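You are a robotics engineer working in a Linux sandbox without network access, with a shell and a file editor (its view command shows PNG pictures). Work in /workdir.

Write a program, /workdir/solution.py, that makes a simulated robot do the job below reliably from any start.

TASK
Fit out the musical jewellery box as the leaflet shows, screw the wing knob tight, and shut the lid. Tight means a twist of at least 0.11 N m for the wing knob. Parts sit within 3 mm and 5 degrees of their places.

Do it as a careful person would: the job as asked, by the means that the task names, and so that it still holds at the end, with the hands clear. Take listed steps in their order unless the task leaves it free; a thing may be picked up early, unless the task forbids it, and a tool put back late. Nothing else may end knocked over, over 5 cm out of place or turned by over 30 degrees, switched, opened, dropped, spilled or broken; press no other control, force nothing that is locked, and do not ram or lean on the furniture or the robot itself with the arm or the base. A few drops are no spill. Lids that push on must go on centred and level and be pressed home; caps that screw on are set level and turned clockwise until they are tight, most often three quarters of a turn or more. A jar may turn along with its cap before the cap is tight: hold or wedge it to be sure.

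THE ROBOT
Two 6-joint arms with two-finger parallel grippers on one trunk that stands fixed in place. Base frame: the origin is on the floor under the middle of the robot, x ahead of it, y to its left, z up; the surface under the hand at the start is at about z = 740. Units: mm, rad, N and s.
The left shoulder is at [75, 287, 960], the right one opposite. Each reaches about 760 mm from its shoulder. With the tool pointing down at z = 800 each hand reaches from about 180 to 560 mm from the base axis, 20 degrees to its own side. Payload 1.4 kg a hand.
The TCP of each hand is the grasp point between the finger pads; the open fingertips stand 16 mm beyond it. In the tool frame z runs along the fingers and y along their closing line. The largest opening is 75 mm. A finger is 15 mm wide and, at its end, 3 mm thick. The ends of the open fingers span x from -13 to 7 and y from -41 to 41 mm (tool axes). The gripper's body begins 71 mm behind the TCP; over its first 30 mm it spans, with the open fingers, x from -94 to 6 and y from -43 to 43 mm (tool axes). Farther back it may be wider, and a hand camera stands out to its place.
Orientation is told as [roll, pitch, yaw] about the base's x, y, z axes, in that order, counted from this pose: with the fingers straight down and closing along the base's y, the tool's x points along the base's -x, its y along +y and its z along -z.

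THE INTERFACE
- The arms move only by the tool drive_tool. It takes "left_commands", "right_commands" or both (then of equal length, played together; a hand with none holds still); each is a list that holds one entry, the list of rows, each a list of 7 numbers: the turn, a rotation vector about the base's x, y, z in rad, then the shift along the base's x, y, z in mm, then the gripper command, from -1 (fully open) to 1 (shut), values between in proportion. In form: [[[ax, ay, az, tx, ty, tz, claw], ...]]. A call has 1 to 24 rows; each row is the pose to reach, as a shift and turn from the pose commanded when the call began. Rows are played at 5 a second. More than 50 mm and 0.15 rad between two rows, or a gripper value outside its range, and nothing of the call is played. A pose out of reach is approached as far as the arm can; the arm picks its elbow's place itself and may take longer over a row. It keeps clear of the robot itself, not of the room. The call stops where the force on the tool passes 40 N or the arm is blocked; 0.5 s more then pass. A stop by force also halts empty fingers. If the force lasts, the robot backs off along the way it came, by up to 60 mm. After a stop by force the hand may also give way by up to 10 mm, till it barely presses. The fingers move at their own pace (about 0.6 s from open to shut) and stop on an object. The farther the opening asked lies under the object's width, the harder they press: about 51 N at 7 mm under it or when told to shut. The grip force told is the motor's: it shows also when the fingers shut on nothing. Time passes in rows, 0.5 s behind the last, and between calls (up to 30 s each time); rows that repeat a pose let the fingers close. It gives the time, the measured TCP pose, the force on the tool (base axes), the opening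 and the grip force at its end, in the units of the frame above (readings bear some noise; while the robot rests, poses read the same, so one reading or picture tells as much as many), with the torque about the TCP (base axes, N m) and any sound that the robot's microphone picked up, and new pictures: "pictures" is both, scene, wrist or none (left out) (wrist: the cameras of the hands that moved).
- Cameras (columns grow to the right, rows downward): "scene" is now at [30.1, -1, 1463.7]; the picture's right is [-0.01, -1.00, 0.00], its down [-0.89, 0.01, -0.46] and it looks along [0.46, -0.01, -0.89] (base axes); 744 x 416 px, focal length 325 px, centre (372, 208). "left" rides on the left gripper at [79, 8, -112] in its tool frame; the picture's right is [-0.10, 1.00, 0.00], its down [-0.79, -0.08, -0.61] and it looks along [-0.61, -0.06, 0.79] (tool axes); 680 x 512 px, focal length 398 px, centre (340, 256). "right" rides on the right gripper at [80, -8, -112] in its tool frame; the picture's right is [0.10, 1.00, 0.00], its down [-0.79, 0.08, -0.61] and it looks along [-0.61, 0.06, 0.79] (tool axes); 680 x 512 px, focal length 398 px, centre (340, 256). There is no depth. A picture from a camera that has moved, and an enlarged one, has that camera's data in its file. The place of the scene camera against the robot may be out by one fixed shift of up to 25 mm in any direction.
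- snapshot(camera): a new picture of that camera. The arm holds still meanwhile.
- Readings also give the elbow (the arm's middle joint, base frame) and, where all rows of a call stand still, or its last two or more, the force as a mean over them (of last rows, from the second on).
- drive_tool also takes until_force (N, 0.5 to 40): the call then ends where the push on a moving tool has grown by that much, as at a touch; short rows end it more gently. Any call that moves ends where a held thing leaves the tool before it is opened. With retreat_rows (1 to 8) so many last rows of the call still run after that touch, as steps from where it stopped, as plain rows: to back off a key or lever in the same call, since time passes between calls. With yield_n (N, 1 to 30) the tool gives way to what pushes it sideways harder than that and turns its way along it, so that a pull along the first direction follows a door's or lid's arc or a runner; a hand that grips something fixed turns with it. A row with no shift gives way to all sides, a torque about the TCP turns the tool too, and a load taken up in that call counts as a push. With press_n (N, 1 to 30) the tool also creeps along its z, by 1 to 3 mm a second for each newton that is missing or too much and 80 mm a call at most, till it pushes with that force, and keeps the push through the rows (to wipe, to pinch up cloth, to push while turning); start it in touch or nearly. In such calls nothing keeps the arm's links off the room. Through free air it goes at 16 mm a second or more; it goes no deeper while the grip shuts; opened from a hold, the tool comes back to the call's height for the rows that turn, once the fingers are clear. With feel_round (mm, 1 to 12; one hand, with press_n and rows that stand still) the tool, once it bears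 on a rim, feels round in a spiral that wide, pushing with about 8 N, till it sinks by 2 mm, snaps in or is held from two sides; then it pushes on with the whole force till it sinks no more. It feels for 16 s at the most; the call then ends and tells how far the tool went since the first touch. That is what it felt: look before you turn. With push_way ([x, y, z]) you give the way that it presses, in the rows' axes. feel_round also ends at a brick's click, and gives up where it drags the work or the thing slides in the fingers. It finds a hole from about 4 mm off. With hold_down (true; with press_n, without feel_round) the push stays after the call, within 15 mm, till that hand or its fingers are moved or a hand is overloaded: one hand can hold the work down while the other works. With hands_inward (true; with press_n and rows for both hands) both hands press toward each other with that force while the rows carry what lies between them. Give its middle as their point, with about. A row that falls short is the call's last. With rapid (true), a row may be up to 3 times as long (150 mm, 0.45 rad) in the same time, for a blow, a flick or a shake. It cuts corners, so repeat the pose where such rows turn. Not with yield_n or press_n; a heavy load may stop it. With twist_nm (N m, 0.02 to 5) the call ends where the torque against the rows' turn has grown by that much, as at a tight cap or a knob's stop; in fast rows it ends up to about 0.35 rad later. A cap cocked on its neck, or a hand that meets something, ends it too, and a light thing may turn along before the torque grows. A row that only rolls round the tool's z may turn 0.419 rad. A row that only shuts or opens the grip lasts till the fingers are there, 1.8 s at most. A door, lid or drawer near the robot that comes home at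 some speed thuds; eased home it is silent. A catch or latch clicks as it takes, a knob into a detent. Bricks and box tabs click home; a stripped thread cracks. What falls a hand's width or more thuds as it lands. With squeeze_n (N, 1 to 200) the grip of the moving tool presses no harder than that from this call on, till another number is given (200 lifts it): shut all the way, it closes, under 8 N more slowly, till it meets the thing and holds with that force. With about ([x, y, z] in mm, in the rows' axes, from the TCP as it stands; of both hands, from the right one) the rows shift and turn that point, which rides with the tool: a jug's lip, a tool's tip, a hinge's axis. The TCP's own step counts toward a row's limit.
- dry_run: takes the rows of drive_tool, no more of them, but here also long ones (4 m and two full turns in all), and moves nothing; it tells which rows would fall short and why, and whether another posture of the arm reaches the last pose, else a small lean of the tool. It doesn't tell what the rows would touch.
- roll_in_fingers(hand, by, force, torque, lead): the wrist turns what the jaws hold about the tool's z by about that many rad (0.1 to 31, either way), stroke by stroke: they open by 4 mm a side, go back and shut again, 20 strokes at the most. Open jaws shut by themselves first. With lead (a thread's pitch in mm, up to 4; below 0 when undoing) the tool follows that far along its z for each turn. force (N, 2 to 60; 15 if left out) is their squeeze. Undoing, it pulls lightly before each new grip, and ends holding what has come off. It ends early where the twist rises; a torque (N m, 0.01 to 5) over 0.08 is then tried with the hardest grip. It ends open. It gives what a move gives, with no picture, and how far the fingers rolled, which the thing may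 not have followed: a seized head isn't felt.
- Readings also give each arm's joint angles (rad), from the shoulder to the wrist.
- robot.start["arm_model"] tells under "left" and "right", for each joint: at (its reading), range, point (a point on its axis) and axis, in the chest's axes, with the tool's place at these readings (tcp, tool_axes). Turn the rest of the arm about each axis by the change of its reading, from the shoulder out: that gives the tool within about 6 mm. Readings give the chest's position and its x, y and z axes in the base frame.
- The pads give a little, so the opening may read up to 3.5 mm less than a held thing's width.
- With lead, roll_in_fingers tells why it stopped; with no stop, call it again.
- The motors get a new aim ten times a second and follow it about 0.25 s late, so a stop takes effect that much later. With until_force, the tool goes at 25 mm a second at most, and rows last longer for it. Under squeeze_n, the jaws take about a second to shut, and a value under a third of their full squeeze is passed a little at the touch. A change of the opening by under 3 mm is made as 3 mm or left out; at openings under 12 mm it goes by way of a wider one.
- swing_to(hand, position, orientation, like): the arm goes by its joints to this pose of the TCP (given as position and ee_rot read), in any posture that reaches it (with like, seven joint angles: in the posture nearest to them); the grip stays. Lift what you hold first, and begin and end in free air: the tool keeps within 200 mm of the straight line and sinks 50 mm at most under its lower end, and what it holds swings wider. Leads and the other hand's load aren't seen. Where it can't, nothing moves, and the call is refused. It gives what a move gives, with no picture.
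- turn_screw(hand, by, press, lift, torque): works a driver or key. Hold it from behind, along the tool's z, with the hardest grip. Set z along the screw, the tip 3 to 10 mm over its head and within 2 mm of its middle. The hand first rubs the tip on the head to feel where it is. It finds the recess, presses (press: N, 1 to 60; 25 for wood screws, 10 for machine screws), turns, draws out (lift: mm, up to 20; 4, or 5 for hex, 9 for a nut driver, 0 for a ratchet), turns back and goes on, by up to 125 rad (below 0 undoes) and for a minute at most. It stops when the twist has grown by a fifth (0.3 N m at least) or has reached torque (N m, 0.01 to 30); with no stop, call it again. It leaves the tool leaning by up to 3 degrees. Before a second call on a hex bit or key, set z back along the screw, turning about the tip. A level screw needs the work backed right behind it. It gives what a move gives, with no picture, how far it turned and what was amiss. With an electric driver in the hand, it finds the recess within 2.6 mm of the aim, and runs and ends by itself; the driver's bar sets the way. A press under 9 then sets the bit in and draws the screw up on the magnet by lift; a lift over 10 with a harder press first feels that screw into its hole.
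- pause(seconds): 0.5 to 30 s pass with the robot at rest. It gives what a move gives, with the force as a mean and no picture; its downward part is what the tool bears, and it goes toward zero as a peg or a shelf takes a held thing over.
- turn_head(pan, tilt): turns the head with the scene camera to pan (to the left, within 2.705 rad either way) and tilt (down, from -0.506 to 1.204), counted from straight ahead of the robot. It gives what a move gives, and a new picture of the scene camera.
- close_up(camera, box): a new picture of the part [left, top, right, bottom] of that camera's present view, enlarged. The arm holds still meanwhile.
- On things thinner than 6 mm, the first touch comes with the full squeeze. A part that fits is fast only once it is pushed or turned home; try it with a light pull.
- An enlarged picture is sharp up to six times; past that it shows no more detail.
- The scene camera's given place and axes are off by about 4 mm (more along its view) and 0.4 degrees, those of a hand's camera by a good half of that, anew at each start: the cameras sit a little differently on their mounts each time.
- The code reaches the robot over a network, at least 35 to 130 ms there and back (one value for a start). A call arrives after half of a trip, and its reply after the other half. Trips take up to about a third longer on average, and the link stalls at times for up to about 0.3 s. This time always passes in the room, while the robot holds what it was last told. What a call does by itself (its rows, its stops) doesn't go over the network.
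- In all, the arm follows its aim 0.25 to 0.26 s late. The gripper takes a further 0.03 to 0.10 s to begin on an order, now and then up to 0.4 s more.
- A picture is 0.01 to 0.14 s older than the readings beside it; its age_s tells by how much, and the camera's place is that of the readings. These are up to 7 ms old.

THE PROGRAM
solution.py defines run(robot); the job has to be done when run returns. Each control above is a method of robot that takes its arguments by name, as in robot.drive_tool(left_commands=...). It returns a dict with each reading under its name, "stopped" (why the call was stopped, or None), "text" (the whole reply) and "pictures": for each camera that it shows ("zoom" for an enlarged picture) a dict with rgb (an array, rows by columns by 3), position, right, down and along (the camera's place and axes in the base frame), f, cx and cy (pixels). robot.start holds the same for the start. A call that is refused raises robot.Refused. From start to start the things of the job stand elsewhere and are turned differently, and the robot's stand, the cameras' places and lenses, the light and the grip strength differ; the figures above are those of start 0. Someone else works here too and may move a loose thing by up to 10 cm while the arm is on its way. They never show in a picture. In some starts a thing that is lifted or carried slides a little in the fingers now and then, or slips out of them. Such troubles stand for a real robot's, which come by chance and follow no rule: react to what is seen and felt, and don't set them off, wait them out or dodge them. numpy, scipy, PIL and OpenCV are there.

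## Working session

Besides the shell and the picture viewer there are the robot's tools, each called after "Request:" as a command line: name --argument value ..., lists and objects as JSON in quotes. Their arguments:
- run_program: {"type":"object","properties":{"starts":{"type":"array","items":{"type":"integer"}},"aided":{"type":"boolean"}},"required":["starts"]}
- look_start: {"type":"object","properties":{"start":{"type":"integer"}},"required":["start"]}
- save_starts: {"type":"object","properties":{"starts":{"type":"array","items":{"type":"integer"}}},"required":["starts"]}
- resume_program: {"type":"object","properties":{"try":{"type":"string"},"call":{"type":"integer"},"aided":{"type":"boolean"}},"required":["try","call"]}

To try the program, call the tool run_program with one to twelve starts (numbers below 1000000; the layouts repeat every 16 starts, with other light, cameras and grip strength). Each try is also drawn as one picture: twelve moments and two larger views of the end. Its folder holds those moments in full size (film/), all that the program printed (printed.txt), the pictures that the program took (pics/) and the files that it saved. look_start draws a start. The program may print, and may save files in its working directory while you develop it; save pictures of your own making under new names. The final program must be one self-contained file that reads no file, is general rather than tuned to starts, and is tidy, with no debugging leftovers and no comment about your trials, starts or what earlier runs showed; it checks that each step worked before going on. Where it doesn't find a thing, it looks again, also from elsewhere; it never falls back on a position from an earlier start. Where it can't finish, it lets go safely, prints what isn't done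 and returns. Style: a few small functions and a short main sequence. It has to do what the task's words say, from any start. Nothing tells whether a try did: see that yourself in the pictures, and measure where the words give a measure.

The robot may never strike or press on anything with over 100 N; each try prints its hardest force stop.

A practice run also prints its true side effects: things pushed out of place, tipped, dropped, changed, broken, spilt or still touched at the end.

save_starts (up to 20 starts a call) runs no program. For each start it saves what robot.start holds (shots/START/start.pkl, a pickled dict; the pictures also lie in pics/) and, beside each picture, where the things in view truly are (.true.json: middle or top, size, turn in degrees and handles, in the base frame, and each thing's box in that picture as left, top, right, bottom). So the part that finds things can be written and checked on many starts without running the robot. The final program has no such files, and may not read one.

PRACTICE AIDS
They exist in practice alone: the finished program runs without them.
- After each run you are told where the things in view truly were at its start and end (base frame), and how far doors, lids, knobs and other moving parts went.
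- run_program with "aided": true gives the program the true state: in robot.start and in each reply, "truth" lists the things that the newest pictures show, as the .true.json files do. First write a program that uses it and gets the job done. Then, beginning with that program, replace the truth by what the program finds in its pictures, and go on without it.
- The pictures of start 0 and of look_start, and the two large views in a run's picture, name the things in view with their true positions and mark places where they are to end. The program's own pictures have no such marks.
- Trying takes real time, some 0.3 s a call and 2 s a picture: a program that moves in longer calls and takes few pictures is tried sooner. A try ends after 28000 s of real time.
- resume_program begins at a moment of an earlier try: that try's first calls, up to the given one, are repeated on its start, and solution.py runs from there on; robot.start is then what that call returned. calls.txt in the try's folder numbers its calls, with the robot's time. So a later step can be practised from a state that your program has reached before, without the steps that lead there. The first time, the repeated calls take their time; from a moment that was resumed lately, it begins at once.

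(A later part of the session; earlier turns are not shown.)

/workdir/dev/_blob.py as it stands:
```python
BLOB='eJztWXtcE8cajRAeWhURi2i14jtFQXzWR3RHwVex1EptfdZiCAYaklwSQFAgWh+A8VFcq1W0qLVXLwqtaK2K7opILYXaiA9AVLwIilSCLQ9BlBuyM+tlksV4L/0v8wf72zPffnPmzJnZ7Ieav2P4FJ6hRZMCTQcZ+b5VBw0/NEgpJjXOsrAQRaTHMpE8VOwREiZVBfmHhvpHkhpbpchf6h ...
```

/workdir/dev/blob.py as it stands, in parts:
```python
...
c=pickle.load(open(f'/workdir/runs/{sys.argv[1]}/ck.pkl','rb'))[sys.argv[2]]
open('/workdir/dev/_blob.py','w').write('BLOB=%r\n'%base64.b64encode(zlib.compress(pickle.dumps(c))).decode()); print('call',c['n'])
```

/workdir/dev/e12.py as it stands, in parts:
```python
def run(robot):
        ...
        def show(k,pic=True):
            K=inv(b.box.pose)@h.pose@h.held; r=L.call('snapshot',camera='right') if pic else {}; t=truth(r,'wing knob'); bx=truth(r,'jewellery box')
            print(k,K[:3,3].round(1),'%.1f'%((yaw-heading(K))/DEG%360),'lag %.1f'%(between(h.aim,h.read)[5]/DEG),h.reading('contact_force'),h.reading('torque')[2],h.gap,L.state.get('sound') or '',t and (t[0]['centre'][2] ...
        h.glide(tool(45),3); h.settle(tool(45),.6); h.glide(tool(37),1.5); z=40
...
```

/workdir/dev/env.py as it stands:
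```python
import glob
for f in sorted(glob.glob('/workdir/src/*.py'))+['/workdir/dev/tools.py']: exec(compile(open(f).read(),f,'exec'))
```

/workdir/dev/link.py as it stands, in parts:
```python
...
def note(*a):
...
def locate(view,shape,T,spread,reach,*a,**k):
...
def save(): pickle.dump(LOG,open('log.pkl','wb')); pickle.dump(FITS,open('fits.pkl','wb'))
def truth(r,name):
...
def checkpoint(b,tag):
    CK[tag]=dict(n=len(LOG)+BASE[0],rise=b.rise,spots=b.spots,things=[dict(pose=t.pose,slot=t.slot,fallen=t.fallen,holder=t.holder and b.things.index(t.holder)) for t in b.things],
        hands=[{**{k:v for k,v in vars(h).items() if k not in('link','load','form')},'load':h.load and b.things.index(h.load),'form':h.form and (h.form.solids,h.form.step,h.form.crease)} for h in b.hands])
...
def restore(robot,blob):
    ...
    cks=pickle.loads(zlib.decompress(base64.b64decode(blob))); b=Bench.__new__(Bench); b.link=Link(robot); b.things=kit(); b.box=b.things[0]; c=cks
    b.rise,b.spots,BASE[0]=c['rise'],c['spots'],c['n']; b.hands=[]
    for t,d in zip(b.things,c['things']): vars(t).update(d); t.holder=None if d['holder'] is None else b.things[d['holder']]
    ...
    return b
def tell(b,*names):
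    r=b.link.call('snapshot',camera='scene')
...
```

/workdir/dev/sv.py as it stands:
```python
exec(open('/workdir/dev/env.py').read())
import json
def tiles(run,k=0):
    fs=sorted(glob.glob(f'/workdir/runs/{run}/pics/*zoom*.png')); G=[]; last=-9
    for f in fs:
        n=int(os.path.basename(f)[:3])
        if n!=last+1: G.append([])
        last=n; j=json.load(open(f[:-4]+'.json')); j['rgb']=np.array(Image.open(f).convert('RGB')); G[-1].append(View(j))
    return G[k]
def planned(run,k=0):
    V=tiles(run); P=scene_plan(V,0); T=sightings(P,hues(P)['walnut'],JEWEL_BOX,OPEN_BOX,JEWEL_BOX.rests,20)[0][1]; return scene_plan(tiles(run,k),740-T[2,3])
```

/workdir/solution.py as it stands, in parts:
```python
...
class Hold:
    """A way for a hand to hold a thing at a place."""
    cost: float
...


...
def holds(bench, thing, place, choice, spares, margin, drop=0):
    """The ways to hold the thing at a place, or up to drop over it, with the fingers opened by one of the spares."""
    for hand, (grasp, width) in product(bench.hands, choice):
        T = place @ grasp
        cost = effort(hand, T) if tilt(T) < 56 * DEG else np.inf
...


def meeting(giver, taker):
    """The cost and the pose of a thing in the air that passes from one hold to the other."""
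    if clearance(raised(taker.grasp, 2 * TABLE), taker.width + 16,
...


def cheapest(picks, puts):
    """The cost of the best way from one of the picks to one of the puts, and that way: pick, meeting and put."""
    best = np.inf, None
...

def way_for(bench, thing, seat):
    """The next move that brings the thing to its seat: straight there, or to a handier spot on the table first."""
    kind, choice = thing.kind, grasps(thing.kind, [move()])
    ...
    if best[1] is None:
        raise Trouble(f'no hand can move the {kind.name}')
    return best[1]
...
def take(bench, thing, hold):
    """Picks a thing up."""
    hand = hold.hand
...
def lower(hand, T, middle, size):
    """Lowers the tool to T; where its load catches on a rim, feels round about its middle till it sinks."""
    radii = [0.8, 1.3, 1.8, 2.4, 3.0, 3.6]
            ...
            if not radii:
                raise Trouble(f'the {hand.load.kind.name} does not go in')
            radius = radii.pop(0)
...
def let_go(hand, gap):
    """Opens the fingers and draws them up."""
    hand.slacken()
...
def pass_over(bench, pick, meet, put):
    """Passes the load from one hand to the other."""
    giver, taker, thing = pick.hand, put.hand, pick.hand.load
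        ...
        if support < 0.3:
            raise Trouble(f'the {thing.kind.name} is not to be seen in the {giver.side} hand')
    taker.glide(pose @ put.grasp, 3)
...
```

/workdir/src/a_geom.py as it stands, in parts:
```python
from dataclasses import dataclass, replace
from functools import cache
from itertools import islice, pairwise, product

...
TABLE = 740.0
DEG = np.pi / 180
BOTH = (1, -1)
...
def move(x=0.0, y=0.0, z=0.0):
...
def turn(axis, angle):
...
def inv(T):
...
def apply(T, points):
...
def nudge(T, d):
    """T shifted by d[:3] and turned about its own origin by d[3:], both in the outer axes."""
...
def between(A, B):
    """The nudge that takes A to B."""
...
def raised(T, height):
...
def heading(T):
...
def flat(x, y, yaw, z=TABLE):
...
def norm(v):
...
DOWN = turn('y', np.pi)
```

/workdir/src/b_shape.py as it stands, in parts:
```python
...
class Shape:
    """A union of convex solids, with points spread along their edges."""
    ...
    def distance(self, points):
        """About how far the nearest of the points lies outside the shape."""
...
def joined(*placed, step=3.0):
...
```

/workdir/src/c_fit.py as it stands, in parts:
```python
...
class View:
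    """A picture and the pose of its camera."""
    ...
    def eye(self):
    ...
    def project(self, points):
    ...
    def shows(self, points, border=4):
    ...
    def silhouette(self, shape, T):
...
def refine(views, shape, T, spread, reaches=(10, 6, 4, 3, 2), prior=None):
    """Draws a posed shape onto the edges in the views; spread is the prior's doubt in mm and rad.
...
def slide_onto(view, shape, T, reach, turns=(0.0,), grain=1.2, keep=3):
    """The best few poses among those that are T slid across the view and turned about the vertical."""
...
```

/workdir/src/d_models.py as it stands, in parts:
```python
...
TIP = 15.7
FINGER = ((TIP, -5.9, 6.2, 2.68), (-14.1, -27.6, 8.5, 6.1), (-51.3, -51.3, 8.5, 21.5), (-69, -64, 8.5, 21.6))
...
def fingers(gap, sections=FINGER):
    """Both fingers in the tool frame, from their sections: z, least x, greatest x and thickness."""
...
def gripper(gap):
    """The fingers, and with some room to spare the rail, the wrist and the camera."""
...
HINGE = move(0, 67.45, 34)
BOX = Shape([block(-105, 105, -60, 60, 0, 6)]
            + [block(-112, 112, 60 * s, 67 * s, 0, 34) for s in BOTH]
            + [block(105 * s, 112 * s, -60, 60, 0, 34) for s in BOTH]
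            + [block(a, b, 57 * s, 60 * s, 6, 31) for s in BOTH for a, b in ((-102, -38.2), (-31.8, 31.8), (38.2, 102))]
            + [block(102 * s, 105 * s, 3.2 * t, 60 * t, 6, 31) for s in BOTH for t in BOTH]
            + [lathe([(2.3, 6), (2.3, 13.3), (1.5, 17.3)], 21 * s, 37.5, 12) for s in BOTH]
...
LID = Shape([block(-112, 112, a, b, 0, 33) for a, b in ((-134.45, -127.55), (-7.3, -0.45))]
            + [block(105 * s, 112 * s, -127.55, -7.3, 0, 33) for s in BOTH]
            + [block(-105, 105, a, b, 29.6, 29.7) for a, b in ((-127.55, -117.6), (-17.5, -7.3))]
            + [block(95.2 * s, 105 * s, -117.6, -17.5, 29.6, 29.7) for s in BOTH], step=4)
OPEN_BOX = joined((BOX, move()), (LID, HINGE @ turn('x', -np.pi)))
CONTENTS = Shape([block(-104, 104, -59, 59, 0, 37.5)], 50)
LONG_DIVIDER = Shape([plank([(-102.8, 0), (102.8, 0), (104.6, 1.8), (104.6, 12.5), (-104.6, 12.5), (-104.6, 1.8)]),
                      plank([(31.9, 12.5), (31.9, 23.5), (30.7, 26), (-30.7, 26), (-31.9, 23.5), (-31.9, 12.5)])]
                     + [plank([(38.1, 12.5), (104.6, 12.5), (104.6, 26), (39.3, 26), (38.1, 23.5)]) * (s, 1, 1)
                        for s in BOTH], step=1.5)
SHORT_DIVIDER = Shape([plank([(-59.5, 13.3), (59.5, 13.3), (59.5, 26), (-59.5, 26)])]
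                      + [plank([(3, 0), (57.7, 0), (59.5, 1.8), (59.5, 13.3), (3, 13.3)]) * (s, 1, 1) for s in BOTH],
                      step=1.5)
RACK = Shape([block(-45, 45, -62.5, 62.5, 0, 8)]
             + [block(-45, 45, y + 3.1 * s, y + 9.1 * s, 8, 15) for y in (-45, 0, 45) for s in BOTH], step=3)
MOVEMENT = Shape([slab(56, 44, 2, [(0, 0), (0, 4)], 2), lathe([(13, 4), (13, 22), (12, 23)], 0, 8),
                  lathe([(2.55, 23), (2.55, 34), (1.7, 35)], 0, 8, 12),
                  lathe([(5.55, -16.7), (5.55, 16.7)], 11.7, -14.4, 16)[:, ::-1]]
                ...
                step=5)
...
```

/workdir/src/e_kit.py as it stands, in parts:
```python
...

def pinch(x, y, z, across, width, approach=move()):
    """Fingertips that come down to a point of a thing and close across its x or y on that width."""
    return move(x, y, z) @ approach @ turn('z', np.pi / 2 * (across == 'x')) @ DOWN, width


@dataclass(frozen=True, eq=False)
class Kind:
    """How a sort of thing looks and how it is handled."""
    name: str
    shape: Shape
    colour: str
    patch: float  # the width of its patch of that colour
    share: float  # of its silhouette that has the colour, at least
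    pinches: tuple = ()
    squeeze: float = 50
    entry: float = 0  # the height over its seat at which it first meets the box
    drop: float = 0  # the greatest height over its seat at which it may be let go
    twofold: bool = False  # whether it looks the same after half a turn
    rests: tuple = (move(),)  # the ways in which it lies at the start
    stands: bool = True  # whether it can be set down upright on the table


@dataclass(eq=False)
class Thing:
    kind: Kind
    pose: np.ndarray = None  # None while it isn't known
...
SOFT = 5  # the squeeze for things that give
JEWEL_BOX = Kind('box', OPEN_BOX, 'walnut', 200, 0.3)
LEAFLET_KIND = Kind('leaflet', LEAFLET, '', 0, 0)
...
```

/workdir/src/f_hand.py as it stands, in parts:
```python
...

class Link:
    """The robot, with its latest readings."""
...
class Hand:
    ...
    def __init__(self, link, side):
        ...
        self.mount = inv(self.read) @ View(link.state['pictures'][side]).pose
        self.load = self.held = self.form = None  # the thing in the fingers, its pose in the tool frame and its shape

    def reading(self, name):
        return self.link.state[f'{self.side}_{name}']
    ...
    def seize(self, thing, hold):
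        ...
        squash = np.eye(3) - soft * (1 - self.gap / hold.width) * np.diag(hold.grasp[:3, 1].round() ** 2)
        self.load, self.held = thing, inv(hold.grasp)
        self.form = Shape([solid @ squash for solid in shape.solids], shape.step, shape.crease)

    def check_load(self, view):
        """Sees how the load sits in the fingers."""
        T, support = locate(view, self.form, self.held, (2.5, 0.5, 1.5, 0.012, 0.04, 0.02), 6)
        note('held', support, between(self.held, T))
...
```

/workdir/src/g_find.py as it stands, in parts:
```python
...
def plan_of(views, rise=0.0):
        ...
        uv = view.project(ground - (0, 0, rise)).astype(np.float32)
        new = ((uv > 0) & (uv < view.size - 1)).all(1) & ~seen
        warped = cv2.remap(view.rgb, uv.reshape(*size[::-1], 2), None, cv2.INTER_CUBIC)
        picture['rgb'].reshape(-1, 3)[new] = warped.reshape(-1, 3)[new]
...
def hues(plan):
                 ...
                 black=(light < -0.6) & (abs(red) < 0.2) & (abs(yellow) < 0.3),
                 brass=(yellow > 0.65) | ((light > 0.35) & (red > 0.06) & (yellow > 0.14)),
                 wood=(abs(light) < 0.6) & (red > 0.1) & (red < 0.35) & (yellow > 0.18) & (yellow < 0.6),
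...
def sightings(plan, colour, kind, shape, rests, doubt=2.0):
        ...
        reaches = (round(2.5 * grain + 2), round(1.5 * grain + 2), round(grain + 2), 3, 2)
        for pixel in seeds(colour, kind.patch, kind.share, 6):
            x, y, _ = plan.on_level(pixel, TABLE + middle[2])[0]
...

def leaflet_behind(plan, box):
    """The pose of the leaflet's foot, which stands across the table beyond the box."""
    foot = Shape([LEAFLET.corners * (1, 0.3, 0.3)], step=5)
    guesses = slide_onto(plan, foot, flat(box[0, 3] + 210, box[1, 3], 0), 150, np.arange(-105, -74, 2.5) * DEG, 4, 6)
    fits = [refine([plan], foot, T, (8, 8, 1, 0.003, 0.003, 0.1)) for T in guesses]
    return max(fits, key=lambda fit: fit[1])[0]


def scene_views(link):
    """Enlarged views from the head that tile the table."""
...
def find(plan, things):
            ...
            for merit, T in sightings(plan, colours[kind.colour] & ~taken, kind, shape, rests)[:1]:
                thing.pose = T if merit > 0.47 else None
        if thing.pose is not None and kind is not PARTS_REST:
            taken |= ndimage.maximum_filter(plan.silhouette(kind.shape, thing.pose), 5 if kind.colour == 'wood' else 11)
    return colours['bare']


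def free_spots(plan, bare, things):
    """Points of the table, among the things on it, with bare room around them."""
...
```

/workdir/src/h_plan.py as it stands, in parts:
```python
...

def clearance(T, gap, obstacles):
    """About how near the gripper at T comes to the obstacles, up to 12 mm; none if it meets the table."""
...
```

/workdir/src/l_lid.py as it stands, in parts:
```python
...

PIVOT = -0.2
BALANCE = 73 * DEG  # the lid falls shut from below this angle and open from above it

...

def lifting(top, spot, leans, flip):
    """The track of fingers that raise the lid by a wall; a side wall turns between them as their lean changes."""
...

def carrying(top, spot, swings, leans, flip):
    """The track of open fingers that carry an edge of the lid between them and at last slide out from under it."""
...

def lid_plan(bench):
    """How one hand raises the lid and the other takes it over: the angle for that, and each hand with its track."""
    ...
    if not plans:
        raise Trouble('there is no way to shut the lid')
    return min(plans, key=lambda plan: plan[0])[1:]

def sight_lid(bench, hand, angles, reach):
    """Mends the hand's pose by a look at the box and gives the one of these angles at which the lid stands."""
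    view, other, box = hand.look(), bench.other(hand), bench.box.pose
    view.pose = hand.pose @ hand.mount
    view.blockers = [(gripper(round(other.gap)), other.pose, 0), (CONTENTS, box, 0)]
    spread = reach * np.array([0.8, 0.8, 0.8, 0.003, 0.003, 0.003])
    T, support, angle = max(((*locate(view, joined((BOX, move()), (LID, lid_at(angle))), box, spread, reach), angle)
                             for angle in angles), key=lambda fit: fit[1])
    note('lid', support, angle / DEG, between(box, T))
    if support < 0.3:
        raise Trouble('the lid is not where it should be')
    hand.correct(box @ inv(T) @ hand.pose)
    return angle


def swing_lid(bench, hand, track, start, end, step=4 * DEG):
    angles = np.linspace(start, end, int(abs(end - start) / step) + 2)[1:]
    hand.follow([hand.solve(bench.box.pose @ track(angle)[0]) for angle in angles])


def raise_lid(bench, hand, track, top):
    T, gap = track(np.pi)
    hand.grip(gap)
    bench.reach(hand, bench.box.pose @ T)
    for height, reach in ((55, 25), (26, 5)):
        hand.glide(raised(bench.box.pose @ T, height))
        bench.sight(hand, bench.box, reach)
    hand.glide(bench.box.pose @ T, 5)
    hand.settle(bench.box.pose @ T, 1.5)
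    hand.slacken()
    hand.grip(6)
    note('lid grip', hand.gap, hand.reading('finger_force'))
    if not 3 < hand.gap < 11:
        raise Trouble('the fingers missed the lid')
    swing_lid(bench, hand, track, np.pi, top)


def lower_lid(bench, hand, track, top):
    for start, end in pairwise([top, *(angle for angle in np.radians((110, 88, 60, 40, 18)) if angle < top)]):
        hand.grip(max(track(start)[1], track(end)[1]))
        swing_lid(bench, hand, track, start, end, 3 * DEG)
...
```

View /tmp/a.png

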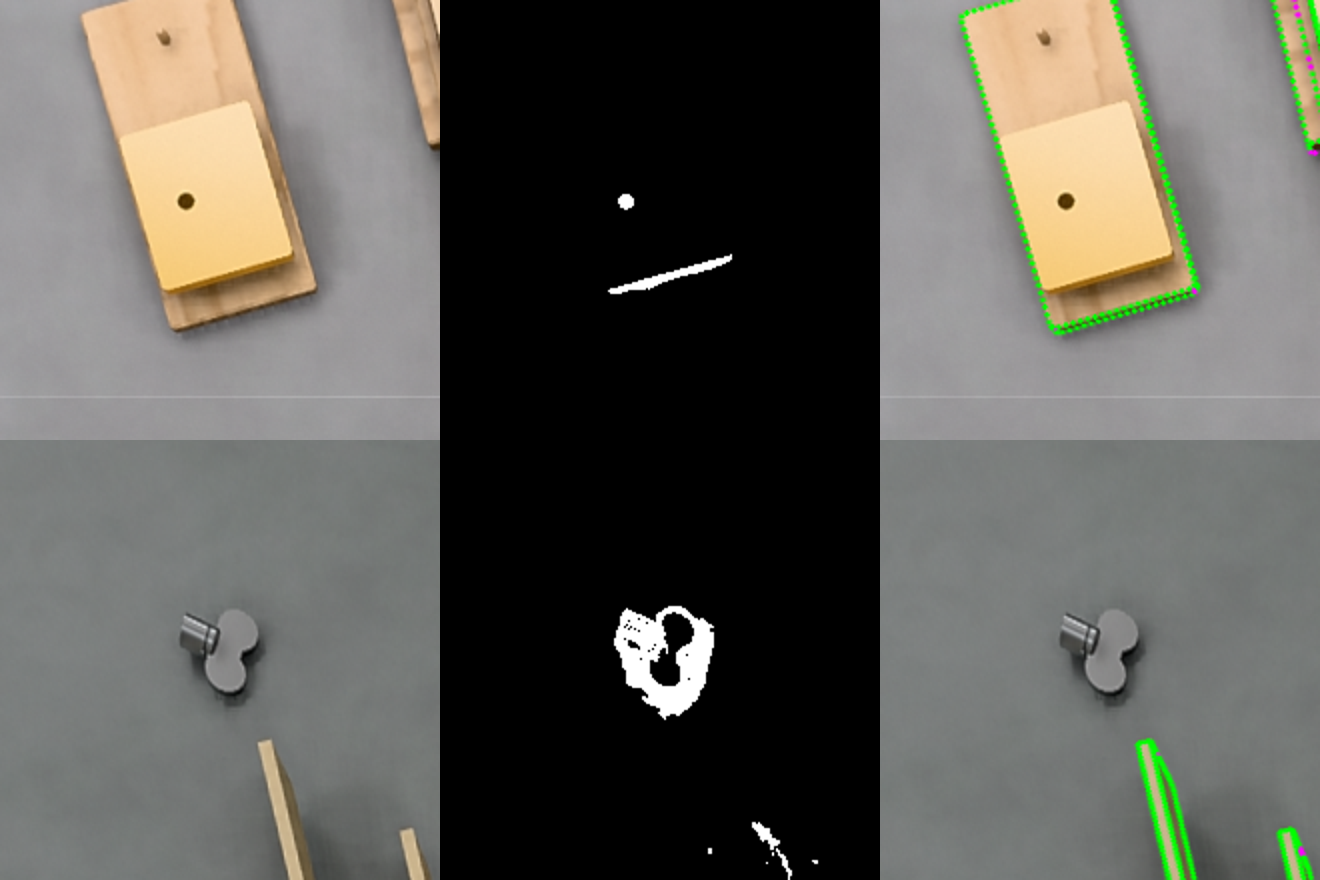

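```bash
cd /workdir; python3 - <<'E'
s=open('src/g_find.py').read()
s=s.replace("brass=(yellow > 0.65) | ((light > 0.35) & (red > 0.06) & (yellow > 0.14)),","brass=(yellow > np.clip(2 * red, 0.28, 0.65)) | ((light > 0.35) & (red > 0.06) & (yellow > 0.14)),")
s=s.replace("seeds(colour, kind.patch, kind.share, 6)","seeds(colour, kind.patch, kind.share, int(3 + 300 / kind.patch))")
a=s.index("def leaflet_behind"); b=s.index("def scene_views")
s=s[:a]+'''def leaflet_behind(plan, box):
    """The pose of the leaflet's foot, which stands across the table beyond the box."""
    foot, x = Shape([LEAFLET.corners * (1, 0.3, 0.3)], step=5), apply(box, OPEN_BOX.corners)[:, 0].max()
    guesses = slide_onto(plan, foot, flat(x + 50, box[1, 3], 0), 150, np.arange(-105, -74, 2.5) * DEG, 4, 20)
    fits = [refine([plan], foot, T, (8, 8, 1, 0.003, 0.003, 0.1))[:2] for T in guesses if T[0, 3] > x - 10]
    return max(fits, key=lambda fit: fit[1], default=[flat(x + 20, box[1, 3], -np.pi / 2)])[0]


'''+s[b:]
open('src/g_find.py','w').write(s)
E
cat > /tmp/t.py <<'E'
exec(open('/workdir/dev/sv.py').read())
ALL=pickle.load(open('dev/layouts.pkl','rb'))
NM={'box':'jewellery box','rack':'divider rack','rest':'parts rest','movement':'music movement','cover':'movement cover','pillow':'watch pillow'}
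for run in sys.argv[1:]:
    s=int(run.split('start')[1]); t0=time.time()
    if run[:3]=='012':
        V=[View(p) for p in pics(load(run),'tile')]; P=scene_plan(V,0); T=sightings(P,hues(P)['walnut'],JEWEL_BOX,OPEN_BOX,JEWEL_BOX.rests,20)[0][1]; P=scene_plan(V,740-T[2,3])
    else: P=planned(run)
    K=kit(); bare=find(P,K); out=[]; C=hues(P); t1=time.time()-t0
    for t in K:
        if t.pose is None: out.append(t.kind.name+' MISSING'); continue
        if t.kind in(PLATE,WORKS,CUSHION,EARRING_PAD,RING_ROLL,WING_KNOB) and t is [u for u in K if u.kind is t.kind][0]:
            taken=np.any([ndimage.maximum_filter(P.silhouette(u.kind.shape,u.pose),11) for u in K if u is not t and u.pose is not None and u.kind is not PARTS_REST],0)
            o=t.kind.name[-5:]
            for m in (C[t.kind.colour],~ndimage.maximum_filter(bare,7)&P.mask):
                F=sightings(P,m&~taken,t.kind,t.kind.shape,t.kind.rests); near=lambda T:norm((T-t.pose)[:2,3])<8
                o+=' %.2f/%.2f'%(max([m for m,T in F if near(T)],default=0),max([m for m,T in F if not near(T)],default=0))
            out.append(o)
    print(s,K[1].pose[:2,3].round(),*out,'%.0fs'%t1,sep='|',flush=True)
E
(python3 /tmp/t.py 029_start{0,1,2,3,12,13,14,15} > /tmp/l1.txt 2>&1 &) ; python3 /tmp/t.py 012_start10{0,1,2,3,4,5,6,7} > /tmp/l2.txt 2>&1; sleep 20; cat /tmp/l1.txt /tmp/l2.txt
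```

```text
0|[689.  -8.]|cover 0.83/0.00 0.83/0.21|ement 0.74/0.00 0.73/0.26|illow 0.84/0.00 0.84/0.40|g pad 0.79/0.00 0.79/0.19| roll 0.90/0.00 0.90/0.31| knob 0.50/0.27 0.50/0.27|11s
1|[ 637. -116.]|cover 0.83/0.43 0.83/0.42|ement 0.65/0.00 0.00/0.25|illow 0.81/0.32 0.00/0.47|g pad 0.67/0.21 0.67/0.21| roll 0.79/0.00 0.00/0.61| knob 0.54/0.33 0.00/0.32|11s
2|[662. -43.]|cover 0.78/0.49 0.78/0.37|ement 0.65/0.00 0.65/0.15|illow 0.85/0.00 0.85/0.32|g pad 0.70/0.00 0.70/0.20| roll 0.82/0.00 0.82/0.31| knob 0.60/0.28 0.00/0.31|10s
3|[ 599. -177.]|cover 0.80/0.48 0.80/0.48|ement 0.71/0.30 0.00/0.37|illow 0.83/0.46 0.00/0.50|g pad 0.78/0.23 0.78/0.34| roll 0.88/0.43 0.00/0.61| knob 0.58/0.37 0.00/0.37|11s
12|[ 694. -164.]|cover 0.70/0.00 0.69/0.53|ement 0.63/0.24 0.63/0.20|illow 0.78/0.00 0.78/0.43|g pad 0.67/0.23 0.67/0.30| roll 0.72/0.00 0.71/0.38| knob 0.51/0.36 0.51/0.31|13s
13|[ 577. -100.]|cover 0.79/0.45 0.79/0.52|ement 0.71/0.34 0.00/0.36|illow 0.81/0.00 0.00/0.50|g pad 0.71/0.26 0.71/0.30| roll 0.87/0.00 0.00/0.51| knob 0.58/0.38 0.00/0.37|12s
14|[ 697. -102.]|cover 0.65/0.00 0.65/0.48|ement 0.67/0.21 0.67/0.24|illow 0.80/0.00 0.80/0.39|g pad 0.68/0.21 0.68/0.31| roll 0.85/0.00 0.85/0.37| knob 0.65/0.23 0.00/0.25|12s
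15|[ 727. -120.]|cover 0.66/0.00 0.66/0.57|ement 0.58/0.20 0.58/0.28|illow 0.83/0.00 0.00/0.50|g pad 0.68/0.23 0.68/0.30| roll 0.78/0.00 0.78/0.47| knob 0.52/0.30 0.00/0.24|12s
100|[780.  81.]|cover 0.80/0.00 0.80/0.47|ement 0.70/0.20 0.00/0.17|illow 0.82/0.00 0.82/0.43|g pad 0.76/0.23 0.76/0.23| roll 0.84/0.00 0.00/0.32| knob 0.54/0.25 0.00/0.17|14s
101|[ 612. -151.]|cover 0.76/0.46 0.00/0.43|ement 0.70/0.37 0.00/0.33|illow 0.80/0.00 0.00/0.51|g pad 0.74/0.32 0.74/0.32| roll 0.84/0.00 0.00/0.48| knob 0.53/0.38 0.00/0.36|10s
102|[679.  48.]|cover 0.82/0.00 0.82/0.39|ement 0.68/0.20 0.68/0.20|illow 0.83/0.00 0.83/0.34|g pad 0.74/0.00 0.74/0.20| roll 0.88/0.00 0.88/0.55| knob 0.66/0.27 0.65/0.32|11s
103|[686.  -4.]|cover 0.85/0.00 0.85/0.28|ement 0.70/0.00 0.70/0.26|illow 0.80/0.00 0.80/0.38|g pad 0.74/0.00 0.74/0.00| roll 0.84/0.00 0.84/0.31| knob 0.63/0.24 0.00/0.36|10s
104|[ 571. -118.]|cover 0.66/0.36 0.00/0.00|ement 0.63/0.26 0.00/0.28|illow 0.81/0.00 0.00/0.00|g pad 0.69/0.21 0.00/0.29| roll 0.76/0.00 0.00/0.00|wing knob MISSING|12s
105|[ 641. -168.]|cover 0.81/0.35 0.81/0.55|ement 0.66/0.19 0.66/0.24|illow 0.86/0.00 0.86/0.46|g pad 0.73/0.24 0.73/0.32| roll 0.88/0.00 0.88/0.72| knob 0.64/0.31 0.00/0.14|12s
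106|[577. -49.]|cover 0.77/0.43 0.00/0.43|ement 0.68/0.33 0.00/0.28|illow 0.81/0.00 0.00/0.00|g pad 0.75/0.19 0.00/0.00| roll 0.83/0.00 0.00/0.58| knob 0.58/0.27 0.00/0.30|14s
107|[742.  16.]|cover 0.73/0.00 0.73/0.28|ement 0.66/0.00 0.66/0.20|illow 0.82/0.00 0.82/0.30|g pad 0.71/0.00 0.71/0.21| roll 0.83/0.00 0.83/0.31| knob 0.68/0.25 0.68/0.34|12s
```

```bash
cd /workdir; cp -r src old/src_$(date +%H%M); python3 - <<'E'
import re
def sub(f,a,b,n=1):
    s=open(f).read(); assert a in s,(f,a); open(f,'w').write(s.replace(a,b) if n==0 else s.replace(a,b,n))
def cut(f,a,b,new):
    s=open(f).read(); i=s.index(a); j=s.index(b,i) if b else len(s); open(f,'w').write(s[:i]+new+s[j:])
sub('src/a_geom.py','import islice, pairwise, product','import islice, pairwise, product, takewhile')
sub('src/a_geom.py','from functools import cache','from functools import cache, partial')
sub('src/d_models.py',"OPEN_BOX = joined((BOX, move()), (LID, HINGE @ turn('x', -np.pi)))\n","OPEN_BOX = joined((BOX, move()), (LID, HINGE @ turn('x', -np.pi)))\nSHUT_BOX = joined((BOX, move()), (LID, HINGE))\n")
cut('src/e_kit.py','def pinch','class Kind','''def pinch(x, y, z, across, width, approach=move()):
    """Fingertips that come down to a point of a thing and close across its x or y on that width."""
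    return move(x, y, z) @ approach @ turn('z', np.pi / 2 * (across == 'x')) @ DOWN, width


@dataclass(frozen=True, eq=False)
''')
cut('src/e_kit.py','class Kind','@dataclass(eq=False)','''class Kind:
    """How a sort of thing looks and how it is handled."""
    name: str
    shape: Shape
    colour: str = ''
    patch: float = 0  # the width of its patch of that colour
    share: float = 0  # of its silhouette that has the colour, at least
    merit: float = 0.47  # of a fit that is believed, at least
    pinches: tuple = ()
    squeeze: float = 50
    entry: float = 26  # the height over its seat at which it first meets the box
    drop: float = 0  # the greatest height over its seat at which it may be let go
    twist: float = 0  # the turn that makes it fast on its seat
    twofold: bool = False  # whether it looks the same after half a turn
    rests: tuple = (move(),)  # the ways in which it lies at the start
    stands: bool = True  # whether it can be set down upright on the table


''')
cut('src/e_kit.py','JEWEL_BOX = ','def kit','''JEWEL_BOX = Kind('box', OPEN_BOX, 'walnut', 200, 0.3, 0.42)
LEAFLET_KIND = Kind('leaflet', LEAFLET)
DIVIDER_RACK = Kind('rack', RACK, 'wood', 110, 0.35)
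PARTS_REST = Kind('rest', REST, 'wood', 60, 0.2, twofold=True)
LONG = Kind('long divider', LONG_DIVIDER, 'wood', 40, 0.4, 0.55, (pinch(0, 0, 12, 'y', 5.1),), twofold=True, stands=False)
SHORT = Kind('short divider', SHORT_DIVIDER, 'wood', 40, 0.4, 0.55, tuple(pinch(27 * s, 0, 12, 'y', 5.1) for s in BOTH),
             twofold=True, stands=False)
WORKS = Kind('movement', MOVEMENT, 'brass', 35, 0.12, 0.47, (pinch(0, 8, 14, 'x', 26),))
PLATE = Kind('cover', COVER, 'brass', 50, 0.4, 0.55, (pinch(0, 0, 1, 'x', 62),), 25, 12, 6, rests=(move(z=14), move()))
WING_KNOB = Kind('wing knob', KNOB, 'steel', 25, 0.1, 0.43,
                 (pinch(0, 0, 14, 'y', 4), pinch(0, -5, 5, 'x', 12, turn('x', -108 * DEG))), 30, 2, twist=80 * DEG,
                 twofold=True, rests=(move(z=9.9) @ turn('x', 108 * DEG), move()))
RING_ROLL = Kind('ring roll', ROLL, 'burgundy', 30, 0.4, 0.56, (pinch(0, 0, 19, 'y', 53), pinch(0, 0, 12, 'x', 20.7)),
                 SOFT, drop=17, twofold=True)
CUSHION = Kind('pillow', PILLOW, 'cream', 50, 0.25, 0.6, (pinch(0, 0, 19, 'y', 49), pinch(0, 0, 19, 'x', 62)),
               SOFT, drop=16, twofold=True)
EARRING_PAD = Kind('earring pad', PAD, 'black', 55, 0.5, 0.5, (pinch(0, 0, 19, 'y', 51.8), pinch(0, 0, 19, 'x', 62)),
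                   SOFT, drop=16, twofold=True)

FLOOR = 6.2
SEATS = [(LONG, move(z=FLOOR)), *((SHORT, flat(35 * s, 0, np.pi / 2, FLOOR)) for s in BOTH), (WORKS, move(0, 29.5, FLOOR)),
         (PLATE, move(0, 29.5, 29.2)), (WING_KNOB, move(0, 37.5, 40)),
         *((RING_ROLL, move(x, -29.7, FLOOR)) for x in (-91, -48.6, -69.8)), (EARRING_PAD, move(69.8, -29.7, FLOOR)),
         *((CUSHION, move(69.8 * s, 29.7, FLOOR)) for s in (-1, 1))]


def laden(thing, things):
    """The shape of a thing together with what is in it."""
    riders = [(t.kind.shape, t.slot) for t in things if t.holder is thing]
    return joined((thing.kind.shape, move()), *riders) if riders else thing.kind.shape


''')
sub('src/f_hand.py','''class Link:''','''class OutOfReach(Trouble):
    """No hand can work at the box where it stands."""


class Link:''')
sub('src/f_hand.py',"        self.load = self.held = self.form = None  # the thing in the fingers, its pose in the tool frame and its shape\n","        self.load = self.held = self.form = None  # the thing in the fingers, its pose in the tool frame and its shape\n        self.width = 0.0\n")
sub('src/f_hand.py',"self.load, self.held = thing, inv(hold.grasp)","self.load, self.held, self.width = thing, inv(hold.grasp), hold.width")
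sub('src/f_hand.py',"    def check_load(self, view):","    def check_load(self, view, variants=((0,) * 6,)):")
sub('src/f_hand.py',"0.012, 0.04, 0.02), 6)","0.012, 0.04, 0.02), 6, variants)")
sub('src/g_find.py',"thing.pose = T if merit > 0.47 else None","thing.pose = T if merit > kind.merit else None")
sub('src/g_find.py',"        new = ((uv > 0) & (uv < view.size - 1)).all(1) & ~seen\n","        new = view.shows(ground - (0, 0, rise), 0) & ~seen\n")
sub('src/g_find.py',"    return colours['bare']\n","    return colours['bare'] | taken\n")
cut('src/g_find.py','def free_spots',None,'''def known_ground(plan, known, things):
    """Points of the table, among the things on it, with nothing unknown around them."""
    room = ndimage.distance_transform_edt(ndimage.binary_closing(known, iterations=8)) / SCALE
    points = np.array(list(product(range(260, 520, 20), range(-460, 420, 20))), float)
    hull = ConvexHull(np.vstack([apply(thing.pose, thing.kind.shape.corners)[:, :2] for thing in things])).equations
    col, row = plan.project(np.c_[points, np.full(len(points), TABLE)]).astype(int).T
    return points[(room[row, col] > 45) & ((points @ hull[:, :2].T + hull[:, 2]).max(1) < -15)]
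''')
E
cat > src/i_bench.py <<'E'


class Bench:
    """The robot at the table, with what it knows of the things there."""

    def __init__(self, robot):
        self.link, self.things = Link(robot), kit()
        self.hands = [Hand(self.link, side) for side in SIDE]
        self.box, self.home = self.things[0], None  # home: where the box stood before it was drawn nearer
        self.rise, self.ground = None, np.zeros((0, 2))

    def other(self, hand):
        return self.hands[hand is self.hands[0]]

    def holding(self, thing):
        return next((hand for hand in self.hands if hand.load is thing), None)

    def standing(self, *without):
        """The things that stand somewhere known, but for these."""
        return [thing for thing in self.things if thing.pose is not None and thing not in without and not self.holding(thing)]

    def obstacles(self, hand, *without):
        return [(STAND, move(*hand.shift))] + [(thing.kind.shape, thing.pose) for thing in self.standing(*without)]

    def spots(self, thing, count):
        """Some points of the table, well apart, where there is room for the thing."""
        others, chosen = self.standing(thing), []
        taken = np.vstack([apply(t.pose, t.kind.shape.points[::3])[:, :2] for t in others])
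        free = [p for p in self.ground if np.linalg.norm(taken - p, axis=1).min() > thing.kind.shape.radius + 14
                and not any((abs(apply(inv(self.box.pose), (*p, TABLE))[:2] - (0, y)) < (112, 67)).all() for y in (0, 135))]
        for p in sorted(free, key=lambda p: norm((p[0] - 340, (abs(p[1]) - 170) / 2))):
            if len(chosen) < count and all(norm(p - q) > 90 for q in chosen):
                chosen.append(p)
        return chosen

    def place(self, thing, pose):
        """Takes note of where a thing is, and with it what is in it."""
        thing.pose = pose
        for part in self.things:
            if part.holder is thing:
                part.pose = None if pose is None else pose @ part.slot

    def go(self, hand, T):
        other = self.other(hand)
        hand.resync()
        hand.follow(route(hand, T, self.obstacles(hand) + [(gripper(round(other.gap)), other.pose)]))

    def park(self, *hands):
        for hand in hands:
            s = SIDE[hand.side]
            T = flat(180, -520 * s, -0.9 * s, 980) @ turn('y', -0.45) @ DOWN
            if norm(between(hand.pose, T)[:3]) > 50:
                self.go(hand, T)

    def reach(self, hand, T):
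        """Brings the hand over T, with the other one out of its way."""
        self.park(self.other(hand))
        self.go(hand, raised(T, LIFT))

    def survey(self):
        """Finds the things anew from the head, and then the hands' errors."""
        self.park(*self.hands)
        views = scene_views(self.link)
        if self.rise is None:
            plan = scene_plan(views, 0)
            boxes = sightings(plan, hues(plan)['walnut'], JEWEL_BOX, OPEN_BOX, JEWEL_BOX.rests, 20)
            if not boxes:
                raise Trouble('the box is not to be seen')
            self.rise = TABLE - boxes[0][1][2, 3]
        for thing in self.things:
            thing.pose = thing.pose if thing.kind is LEAFLET_KIND else None
        plan = scene_plan(views, self.rise)
        known = find(plan, [thing for thing in self.things if not self.holding(thing)])
        note('survey', [t.kind.name for t in self.things if t.pose is None])
        if self.box.pose is None:
            raise Trouble('the box is not to be seen')
        self.ground = known_ground(plan, known, self.standing())
        for hand in self.hands:
            if not hand.load:
                self.learn(hand)

    def learn(self, hand):
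        """Finds, over the box, how the camera sits and how far the hand lies off its readings."""
        box = self.box.pose
        self.park(self.other(hand))
        hand.grip(75)
        self.go(hand, flat(*box[:2, 3], bearing(hand, box), 900) @ move(-70) @ turn('y', -0.2) @ DOWN)
        if not hand.learnt:
            hand.calibrate([View(self.link.robot.start['pictures'][hand.side]), hand.look()])
        view = hand.look()
        view.pose = hand.pose @ hand.mount
        T, support = locate(view, laden(self.box, self.things), box, (20, 20, 20, 0.06, 0.06, 0.06), 40,
                            [(0, 0, z, 0, 0, yaw) for z in (-12, 12) for yaw in (-0.07, 0, 0.07)])
        note('learn', hand.side, support, between(box, T))
        if support < 0.5:
            self.place(self.box, None)
            raise Trouble('the box is not where it was')
        hand.correct(box @ inv(T) @ hand.pose)
        hand.learnt = True

    def search(self, kind):
        """Looks round the table with the hands' cameras till a thing of this kind is found."""
        for (x, yaw), hand in product(((250, 1), (250, -1), (430, 1), (430, -1), (450, 0)), self.hands):
            s = SIDE[hand.side]
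            if not hand.load and not self.loose(kind):
                self.reach(hand, flat(x, -(300 - 40 * yaw) * s, 1.3 * yaw * s, TABLE + 100) @ DOWN)
                view = hand.look()
                view.pose = hand.pose @ hand.mount
                find(plan_of([view]), [thing for thing in self.things if thing.pose is not None or thing.kind is kind])
                note('search', hand.side, [t.pose[:3, 3].round() for t in self.loose(kind)])

    def loose(self, kind):
        """The things of this kind that are known to stand or be held outside the box."""
        return [thing for thing in self.things
                if thing.kind is kind and thing.holder is not self.box and (thing.pose is not None or self.holding(thing))]

    def fetchable(self, kind):
        """The handiest loose thing of this kind; where none is known, looks for one."""
        if self.box.pose is None or not self.loose(kind):
            self.survey()
            self.search(kind)
        if not self.loose(kind):
            raise Trouble(f'no {kind.name} is to be seen')
        return min(self.loose(kind), key=lambda thing: 0 if self.holding(thing) else norm((thing.pose - self.box.pose)[:2, 3]))

    def sight(self, hand, thing, reach):
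        """Looks at a thing that stands level; mends its place, the hand's height and tilt, and the pose of the load."""
        view = hand.look()
        if hand.load:
            hand.check_load(view)
            view.blockers = [(hand.form, hand.pose @ hand.held, 2)]
        view.pose = hand.pose @ hand.mount
        view.blockers += [(t.kind.shape, t.pose, 1.5) for t in self.standing(thing)
                          if t.kind.colour and norm((t.pose - thing.pose)[:2, 3]) < 130
                          and (t.holder is not thing or thing is self.box)]
        spread = np.array([0, 0, 0.5, 0.003, 0.003, 0]) + reach * np.array([1, 1, 0.15, 0.0005, 0.0005, 0.005])
        shape = thing.kind.shape if thing is self.box else laden(thing, self.things)
        T, support = locate(view, shape, thing.pose, spread, reach)
        note('sight', thing.kind.name, support, between(thing.pose, T))
        if support < 0.35:
            self.place(thing, None)
            raise Trouble(f'the {thing.kind.name} is not where it was')
        self.place(thing, nudge(thing.pose, between(thing.pose, T) * (1, 1, 0, 0, 0, 1)))
        hand.correct(thing.pose @ inv(T) @ hand.pose)
        return view

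    def inspect(self, hand, part, reach=4):
        """The pose in the box in which the hand's camera sees a part, and how well that is borne out."""
        view = self.sight(hand, self.box, 6)
        view.pose = hand.pose @ hand.mount
        view.blockers = [(BOX, self.box.pose, -1)] + [(t.kind.shape, t.pose, 0.5) for t in self.standing(part)
                                                      if t.holder is self.box]
        T, support = locate(view, part.kind.shape, part.pose, (2, 2, 3, 0.03, 0.03, 0.05), reach,
                            [(0, 0, z, 0, 0, 0) for z in (0, 8)])
        note('inspect', part.kind.name, support, between(part.pose, T))
        return inv(self.box.pose) @ T, support
E
python3 - <<'E'
s=open('/workdir/src/h_plan.py').read()
s=s.replace('''def clearance(T''','''def bearing(hand, T):
    """The direction in which T lies from the hand's shoulder."""
    return np.arctan2(T[1, 3] + 300 * SIDE[hand.side], T[0, 3] - 60)


def clearance(T''')
open('/workdir/src/h_plan.py','w').write(s)
E
cat > src/j_moves.py <<'E'


# ---------------------------------------------------------------- choosing how to move a thing

@dataclass
class Hold:
    """A way for a hand to hold a thing at a place."""
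    cost: float
    hand: Hand
    grasp: np.ndarray  # the tool's pose on the thing
    width: float
    place: np.ndarray = None
    gap: float = 0  # how far the fingers can open there
    rise: float = 0  # how far over the place the thing has to be let go
    askew: np.ndarray = None  # the tool's pose on the thing before that turns in between the closing fingers


def grasps(pinches, most=50):
    """The poses of the tool for these pinches, leaning by up to most degrees, each with the width between the pads."""
    return [(T @ move(z=-6 * abs(np.sin(lean))) @ turn('y', lean) @ turn('z', flip) @ move(z=-TIP), width)
            for (T, width), lean, flip in product(pinches, np.radians(range(-most, most + 1, 10)), (0, np.pi))]


def holds(bench, thing, place, choice, spares, margin, drop=0, skew=(0, 0)):
    """The ways to hold the thing at a place, or up to drop over it, with the fingers opened by one of the spares.

    skew turns the tool about the vertical and raises one finger over the other, by these angles."""
    for hand, (grasp, width) in product(bench.hands, choice):
        T = place @ grasp @ move(z=TIP)
        T = raised(nudge(T, np.r_[0, 0, 0, skew[1] * np.cross(T[:3, 1], (0, 0, 1)) + (0, 0, skew[0])]),
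                   (width / 2 + 4) * abs(skew[1])) @ move(z=-TIP)
        cost = effort(hand, T) if tilt(T) < 75 * DEG else np.inf
        if cost < np.inf:
            obstacles, itself = bench.obstacles(hand, thing), [(thing.kind.shape, place)]
            for rise, spare in product(np.arange(drop + 1), spares):
                gap = min(width + spare, 75)
                if (clearance(raised(T, rise), gap, obstacles) > margin and clearance(T, gap, itself) > 1
                        and clearance(raised(T, LIFT), gap, obstacles[:2]) > 3):
                    yield Hold(cost + (rise / 10) ** 2 + 4 / spare + 4 * norm(skew), hand, grasp, width, place, gap, rise,
                               inv(place) @ T)
                    break


def meeting(giver, taker):
    """The cost and the pose of a thing in the air that passes from one hold to the other."""
    if clearance(raised(taker.grasp, 2 * TABLE), taker.width + 16,
                 [(gripper(round(giver.width + 10)), raised(giver.grasp, 2 * TABLE))]) < 3.5:
        return np.inf, None
    left, right = (hold.grasp[:3, 2] for hold in sorted((giver, taker), key=lambda hold: hold.hand.side))
    level = np.eye(4)
    level[:3, :3] = Rotation.align_vectors([(0, 0, -1), (0, 1, 0)], [left + right, right - left])[0].as_matrix()
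    poses = [flat(340, 0, yaw, TABLE + 160) @ turn('y', pitch) @ turn('x', lean) @ level
             for yaw, pitch, lean in product((0, -0.4, 0.4), (0, -0.4), (0, -0.3, 0.3))]
    costs = [sum(effort(hold.hand, T @ hold.grasp, (0,)) for hold in (giver, taker)) / 8 for T in poses]
    return min(costs), poses[np.argmin(costs)]


def cheapest(picks, puts):
    """The cost of the best way from one of the picks to one of the puts, and that way: pick, meeting and put."""
    best = np.inf, None
    for pick, put in sorted(product(picks, puts), key=lambda pair: pair[0].cost + pair[1].cost):
        cost = pick.cost + put.cost
        if pick.hand is put.hand and pick.grasp is put.grasp and cost < best[0]:
            best = cost, (pick, None, put)
        elif pick.hand is not put.hand and cost + 8 < best[0] and -0.85 < pick.grasp[:3, 2] @ put.grasp[:3, 2] < 0.3:
            awkward, T = meeting(pick, put)
            best = min(best, (cost + 8 + awkward, (pick, T, put)), key=lambda item: item[0])
    return best


def seatings(bench, thing, seat, choice):
    """The ways to hold a thing at its seat, from which it can be given its twist."""
    kind, puts = thing.kind, []
    for yaw in np.linspace(0, 2 * np.pi, 12 if kind.twist else 1 + kind.twofold, endpoint=False):
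        for put in holds(bench, thing, bench.box.pose @ seat @ turn('z', yaw), choice, (7,), 0.5, kind.drop):
            twisted = [put.hand.solve(put.place @ turn('z', -kind.twist * share) @ put.grasp) for share in (0.5, 1)]
            if min(map(leeway, twisted)) > 0.04:
                puts.append(replace(put, cost=3 * put.cost))
    return sorted(puts, key=lambda put: put.cost)


def stopovers(bench, thing, choice, puts, limit):
    """The ways to set a thing down on the table, from where it gets to one of the puts at a cost under limit."""
    easy = [put for hand in bench.hands for put in islice((put for put in puts if put.hand is hand), 4)]
    for (x, y), yaw in product(bench.spots(thing, 5), np.radians(range(0, 360, 30))):
        onward = cheapest(holds(bench, thing, flat(x, y, yaw), [(put.grasp, put.width) for put in easy], (20,), 3), easy)[0]
        for stop in holds(bench, thing, flat(x, y, yaw), choice if onward < limit else [], (16,), 2):
            yield replace(stop, cost=stop.cost / 2 + onward + 2)


def way_for(bench, thing, seat):
    """The next move that brings the thing to its seat: straight there, or to a handier spot on the table first."""
    kind, hand = thing.kind, bench.holding(thing)
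    choice = grasps(kind.pinches)
    if hand:
        picks = [Hold(0, hand, inv(hand.held), hand.width)]
        choice.append((picks[0].grasp, hand.width))
    else:
        picks = list(holds(bench, thing, thing.pose, choice, (20, 13, 8), 3))
    if not picks:
        choice = grasps(kind.pinches, 70)
        picks = [pick for skew in product((0, -0.25, 0.25, -0.5, 0.5), (0, -0.25, 0.25))
                 for pick in holds(bench, thing, thing.pose, choice, (24, 14), 2, skew=skew)]
    puts = seatings(bench, thing, seat, choice)
    if not puts:
        raise OutOfReach(f'no hand reaches the seat of the {kind.name}')
    best = cheapest(picks, puts)
    if picks and kind.stands and best[0] > puts[0].cost + 5 + 2 * bool(hand):
        first = choice if kind.twist or thing.fallen else list({id(p.grasp): (p.grasp, p.width) for p in picks}.values())
        best = min(best, cheapest(picks, list(stopovers(bench, thing, first, puts, best[0] - 3))), key=lambda item: item[0])
    note('way', kind.name, best[0], best[1] and [(h.hand.side, h.place is not None and round(tilt(h.place @ h.grasp) / DEG), h.width, h.gap, int(h.rise)) for h in best[1][::2]])
    if best[1] is None:
        raise Trouble(f'no hand can move the {kind.name}')
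    return best[1]


# ---------------------------------------------------------------- moving things

def take(bench, thing, hold):
    """Picks a thing up."""
    hand = hold.hand
    hand.grip(hold.gap)
    bench.reach(hand, thing.pose @ hold.askew)
    for height, seen, reach in ((50, thing.holder or thing, 25), (10, thing, 5)):
        hand.glide(raised(thing.pose @ hold.askew, height))
        bench.sight(hand, seen, reach)
    T = thing.pose @ hold.askew
    hand.glide(T, 5)
    hand.settle(T, 1.2)
    hand.seize(thing, hold)
    thing.holder = None
    hand.glide(raised(hand.pose, 12), 4)
    hand.glide(raised(T, LIFT))
    hand.check_load(hand.look(), [np.zeros(6), between(hand.held, inv(hold.askew))])


def pass_over(bench, pick, meet, put):
    """Passes the load from one hand to the other."""
    giver, taker, thing = pick.hand, put.hand, pick.hand.load
    bench.park(taker)
    bench.go(giver, meet @ inv(giver.held))
    giver.check_load(giver.look())
    pose = giver.pose @ giver.held
    shape = joined((giver.form, move()), (Shape(fingers(giver.gap + 1, FINGER[:3]), 50), inv(giver.held)), step=1.5)
    taker.grip(min(put.width + 16, 75))
    bench.go(taker, pose @ put.grasp @ move(z=-70))
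    for back, reach in ((45, 15), (18, 4)):
        taker.glide(pose @ put.grasp @ move(z=-back), 6)
        view = taker.look()
        view.pose = taker.pose @ taker.mount
        T, support = locate(view, shape, pose, reach * np.array([0.6, 0.6, 0.6, 0.002, 0.002, 0.002]), reach)
        note('pass', support, between(pose, T))
        pose = T
        if support < 0.3:
            raise Trouble(f'the {thing.kind.name} is not to be seen in the {giver.side} hand')
    taker.glide(pose @ put.grasp, 3)
    taker.settle(pose @ put.grasp, 1)
    taker.seize(thing, put)
    giver.load = None
    giver.grip(min(pick.width + 12, 75))
    giver.glide(giver.pose @ move(z=-50), 6)
    bench.park(giver)
    taker.check_load(taker.look())


def let_go(hand, gap):
    """Opens the fingers and draws them up."""
    hand.slacken()
    hand.load = None
    hand.grip(gap)
    hand.glide(raised(hand.pose, 10), 4)
    hand.glide(raised(hand.pose, 40))


def set_down(bench, hold):
    """Sets the load down on the table."""
    hand, thing = hold.hand, hold.hand.load
    bench.reach(hand, hold.place @ inv(hand.held))
    hand.check_load(hand.look())
    T = hold.place @ inv(hand.held)
    hand.glide(raised(T, 10))
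    hand.glide(raised(T, -3), 3)
    thing.pose = hold.place
    let_go(hand, hold.gap)


def lower(hand, T, middle, size):
    """Lowers the tool to T; where its load catches on a rim, feels round about its middle till it sinks."""
    radii = [0.8, 1.3, 1.8, 2.4, 3.0, 3.6]
    while (above := hand.pose[2, 3] - T[2, 3]) > 1.6:
        hand.glide(raised(T, max(above - 6, -1.5)), 2)
        now = hand.pose[2, 3] - T[2, 3]
        note('lower', hand.reading('contact_force'), between(T, hand.pose))
        if now > max(above - 2.5, 1.6):
            if not radii:
                raise Trouble(f'the {hand.load.kind.name} does not go in')
            radius = radii.pop(0)
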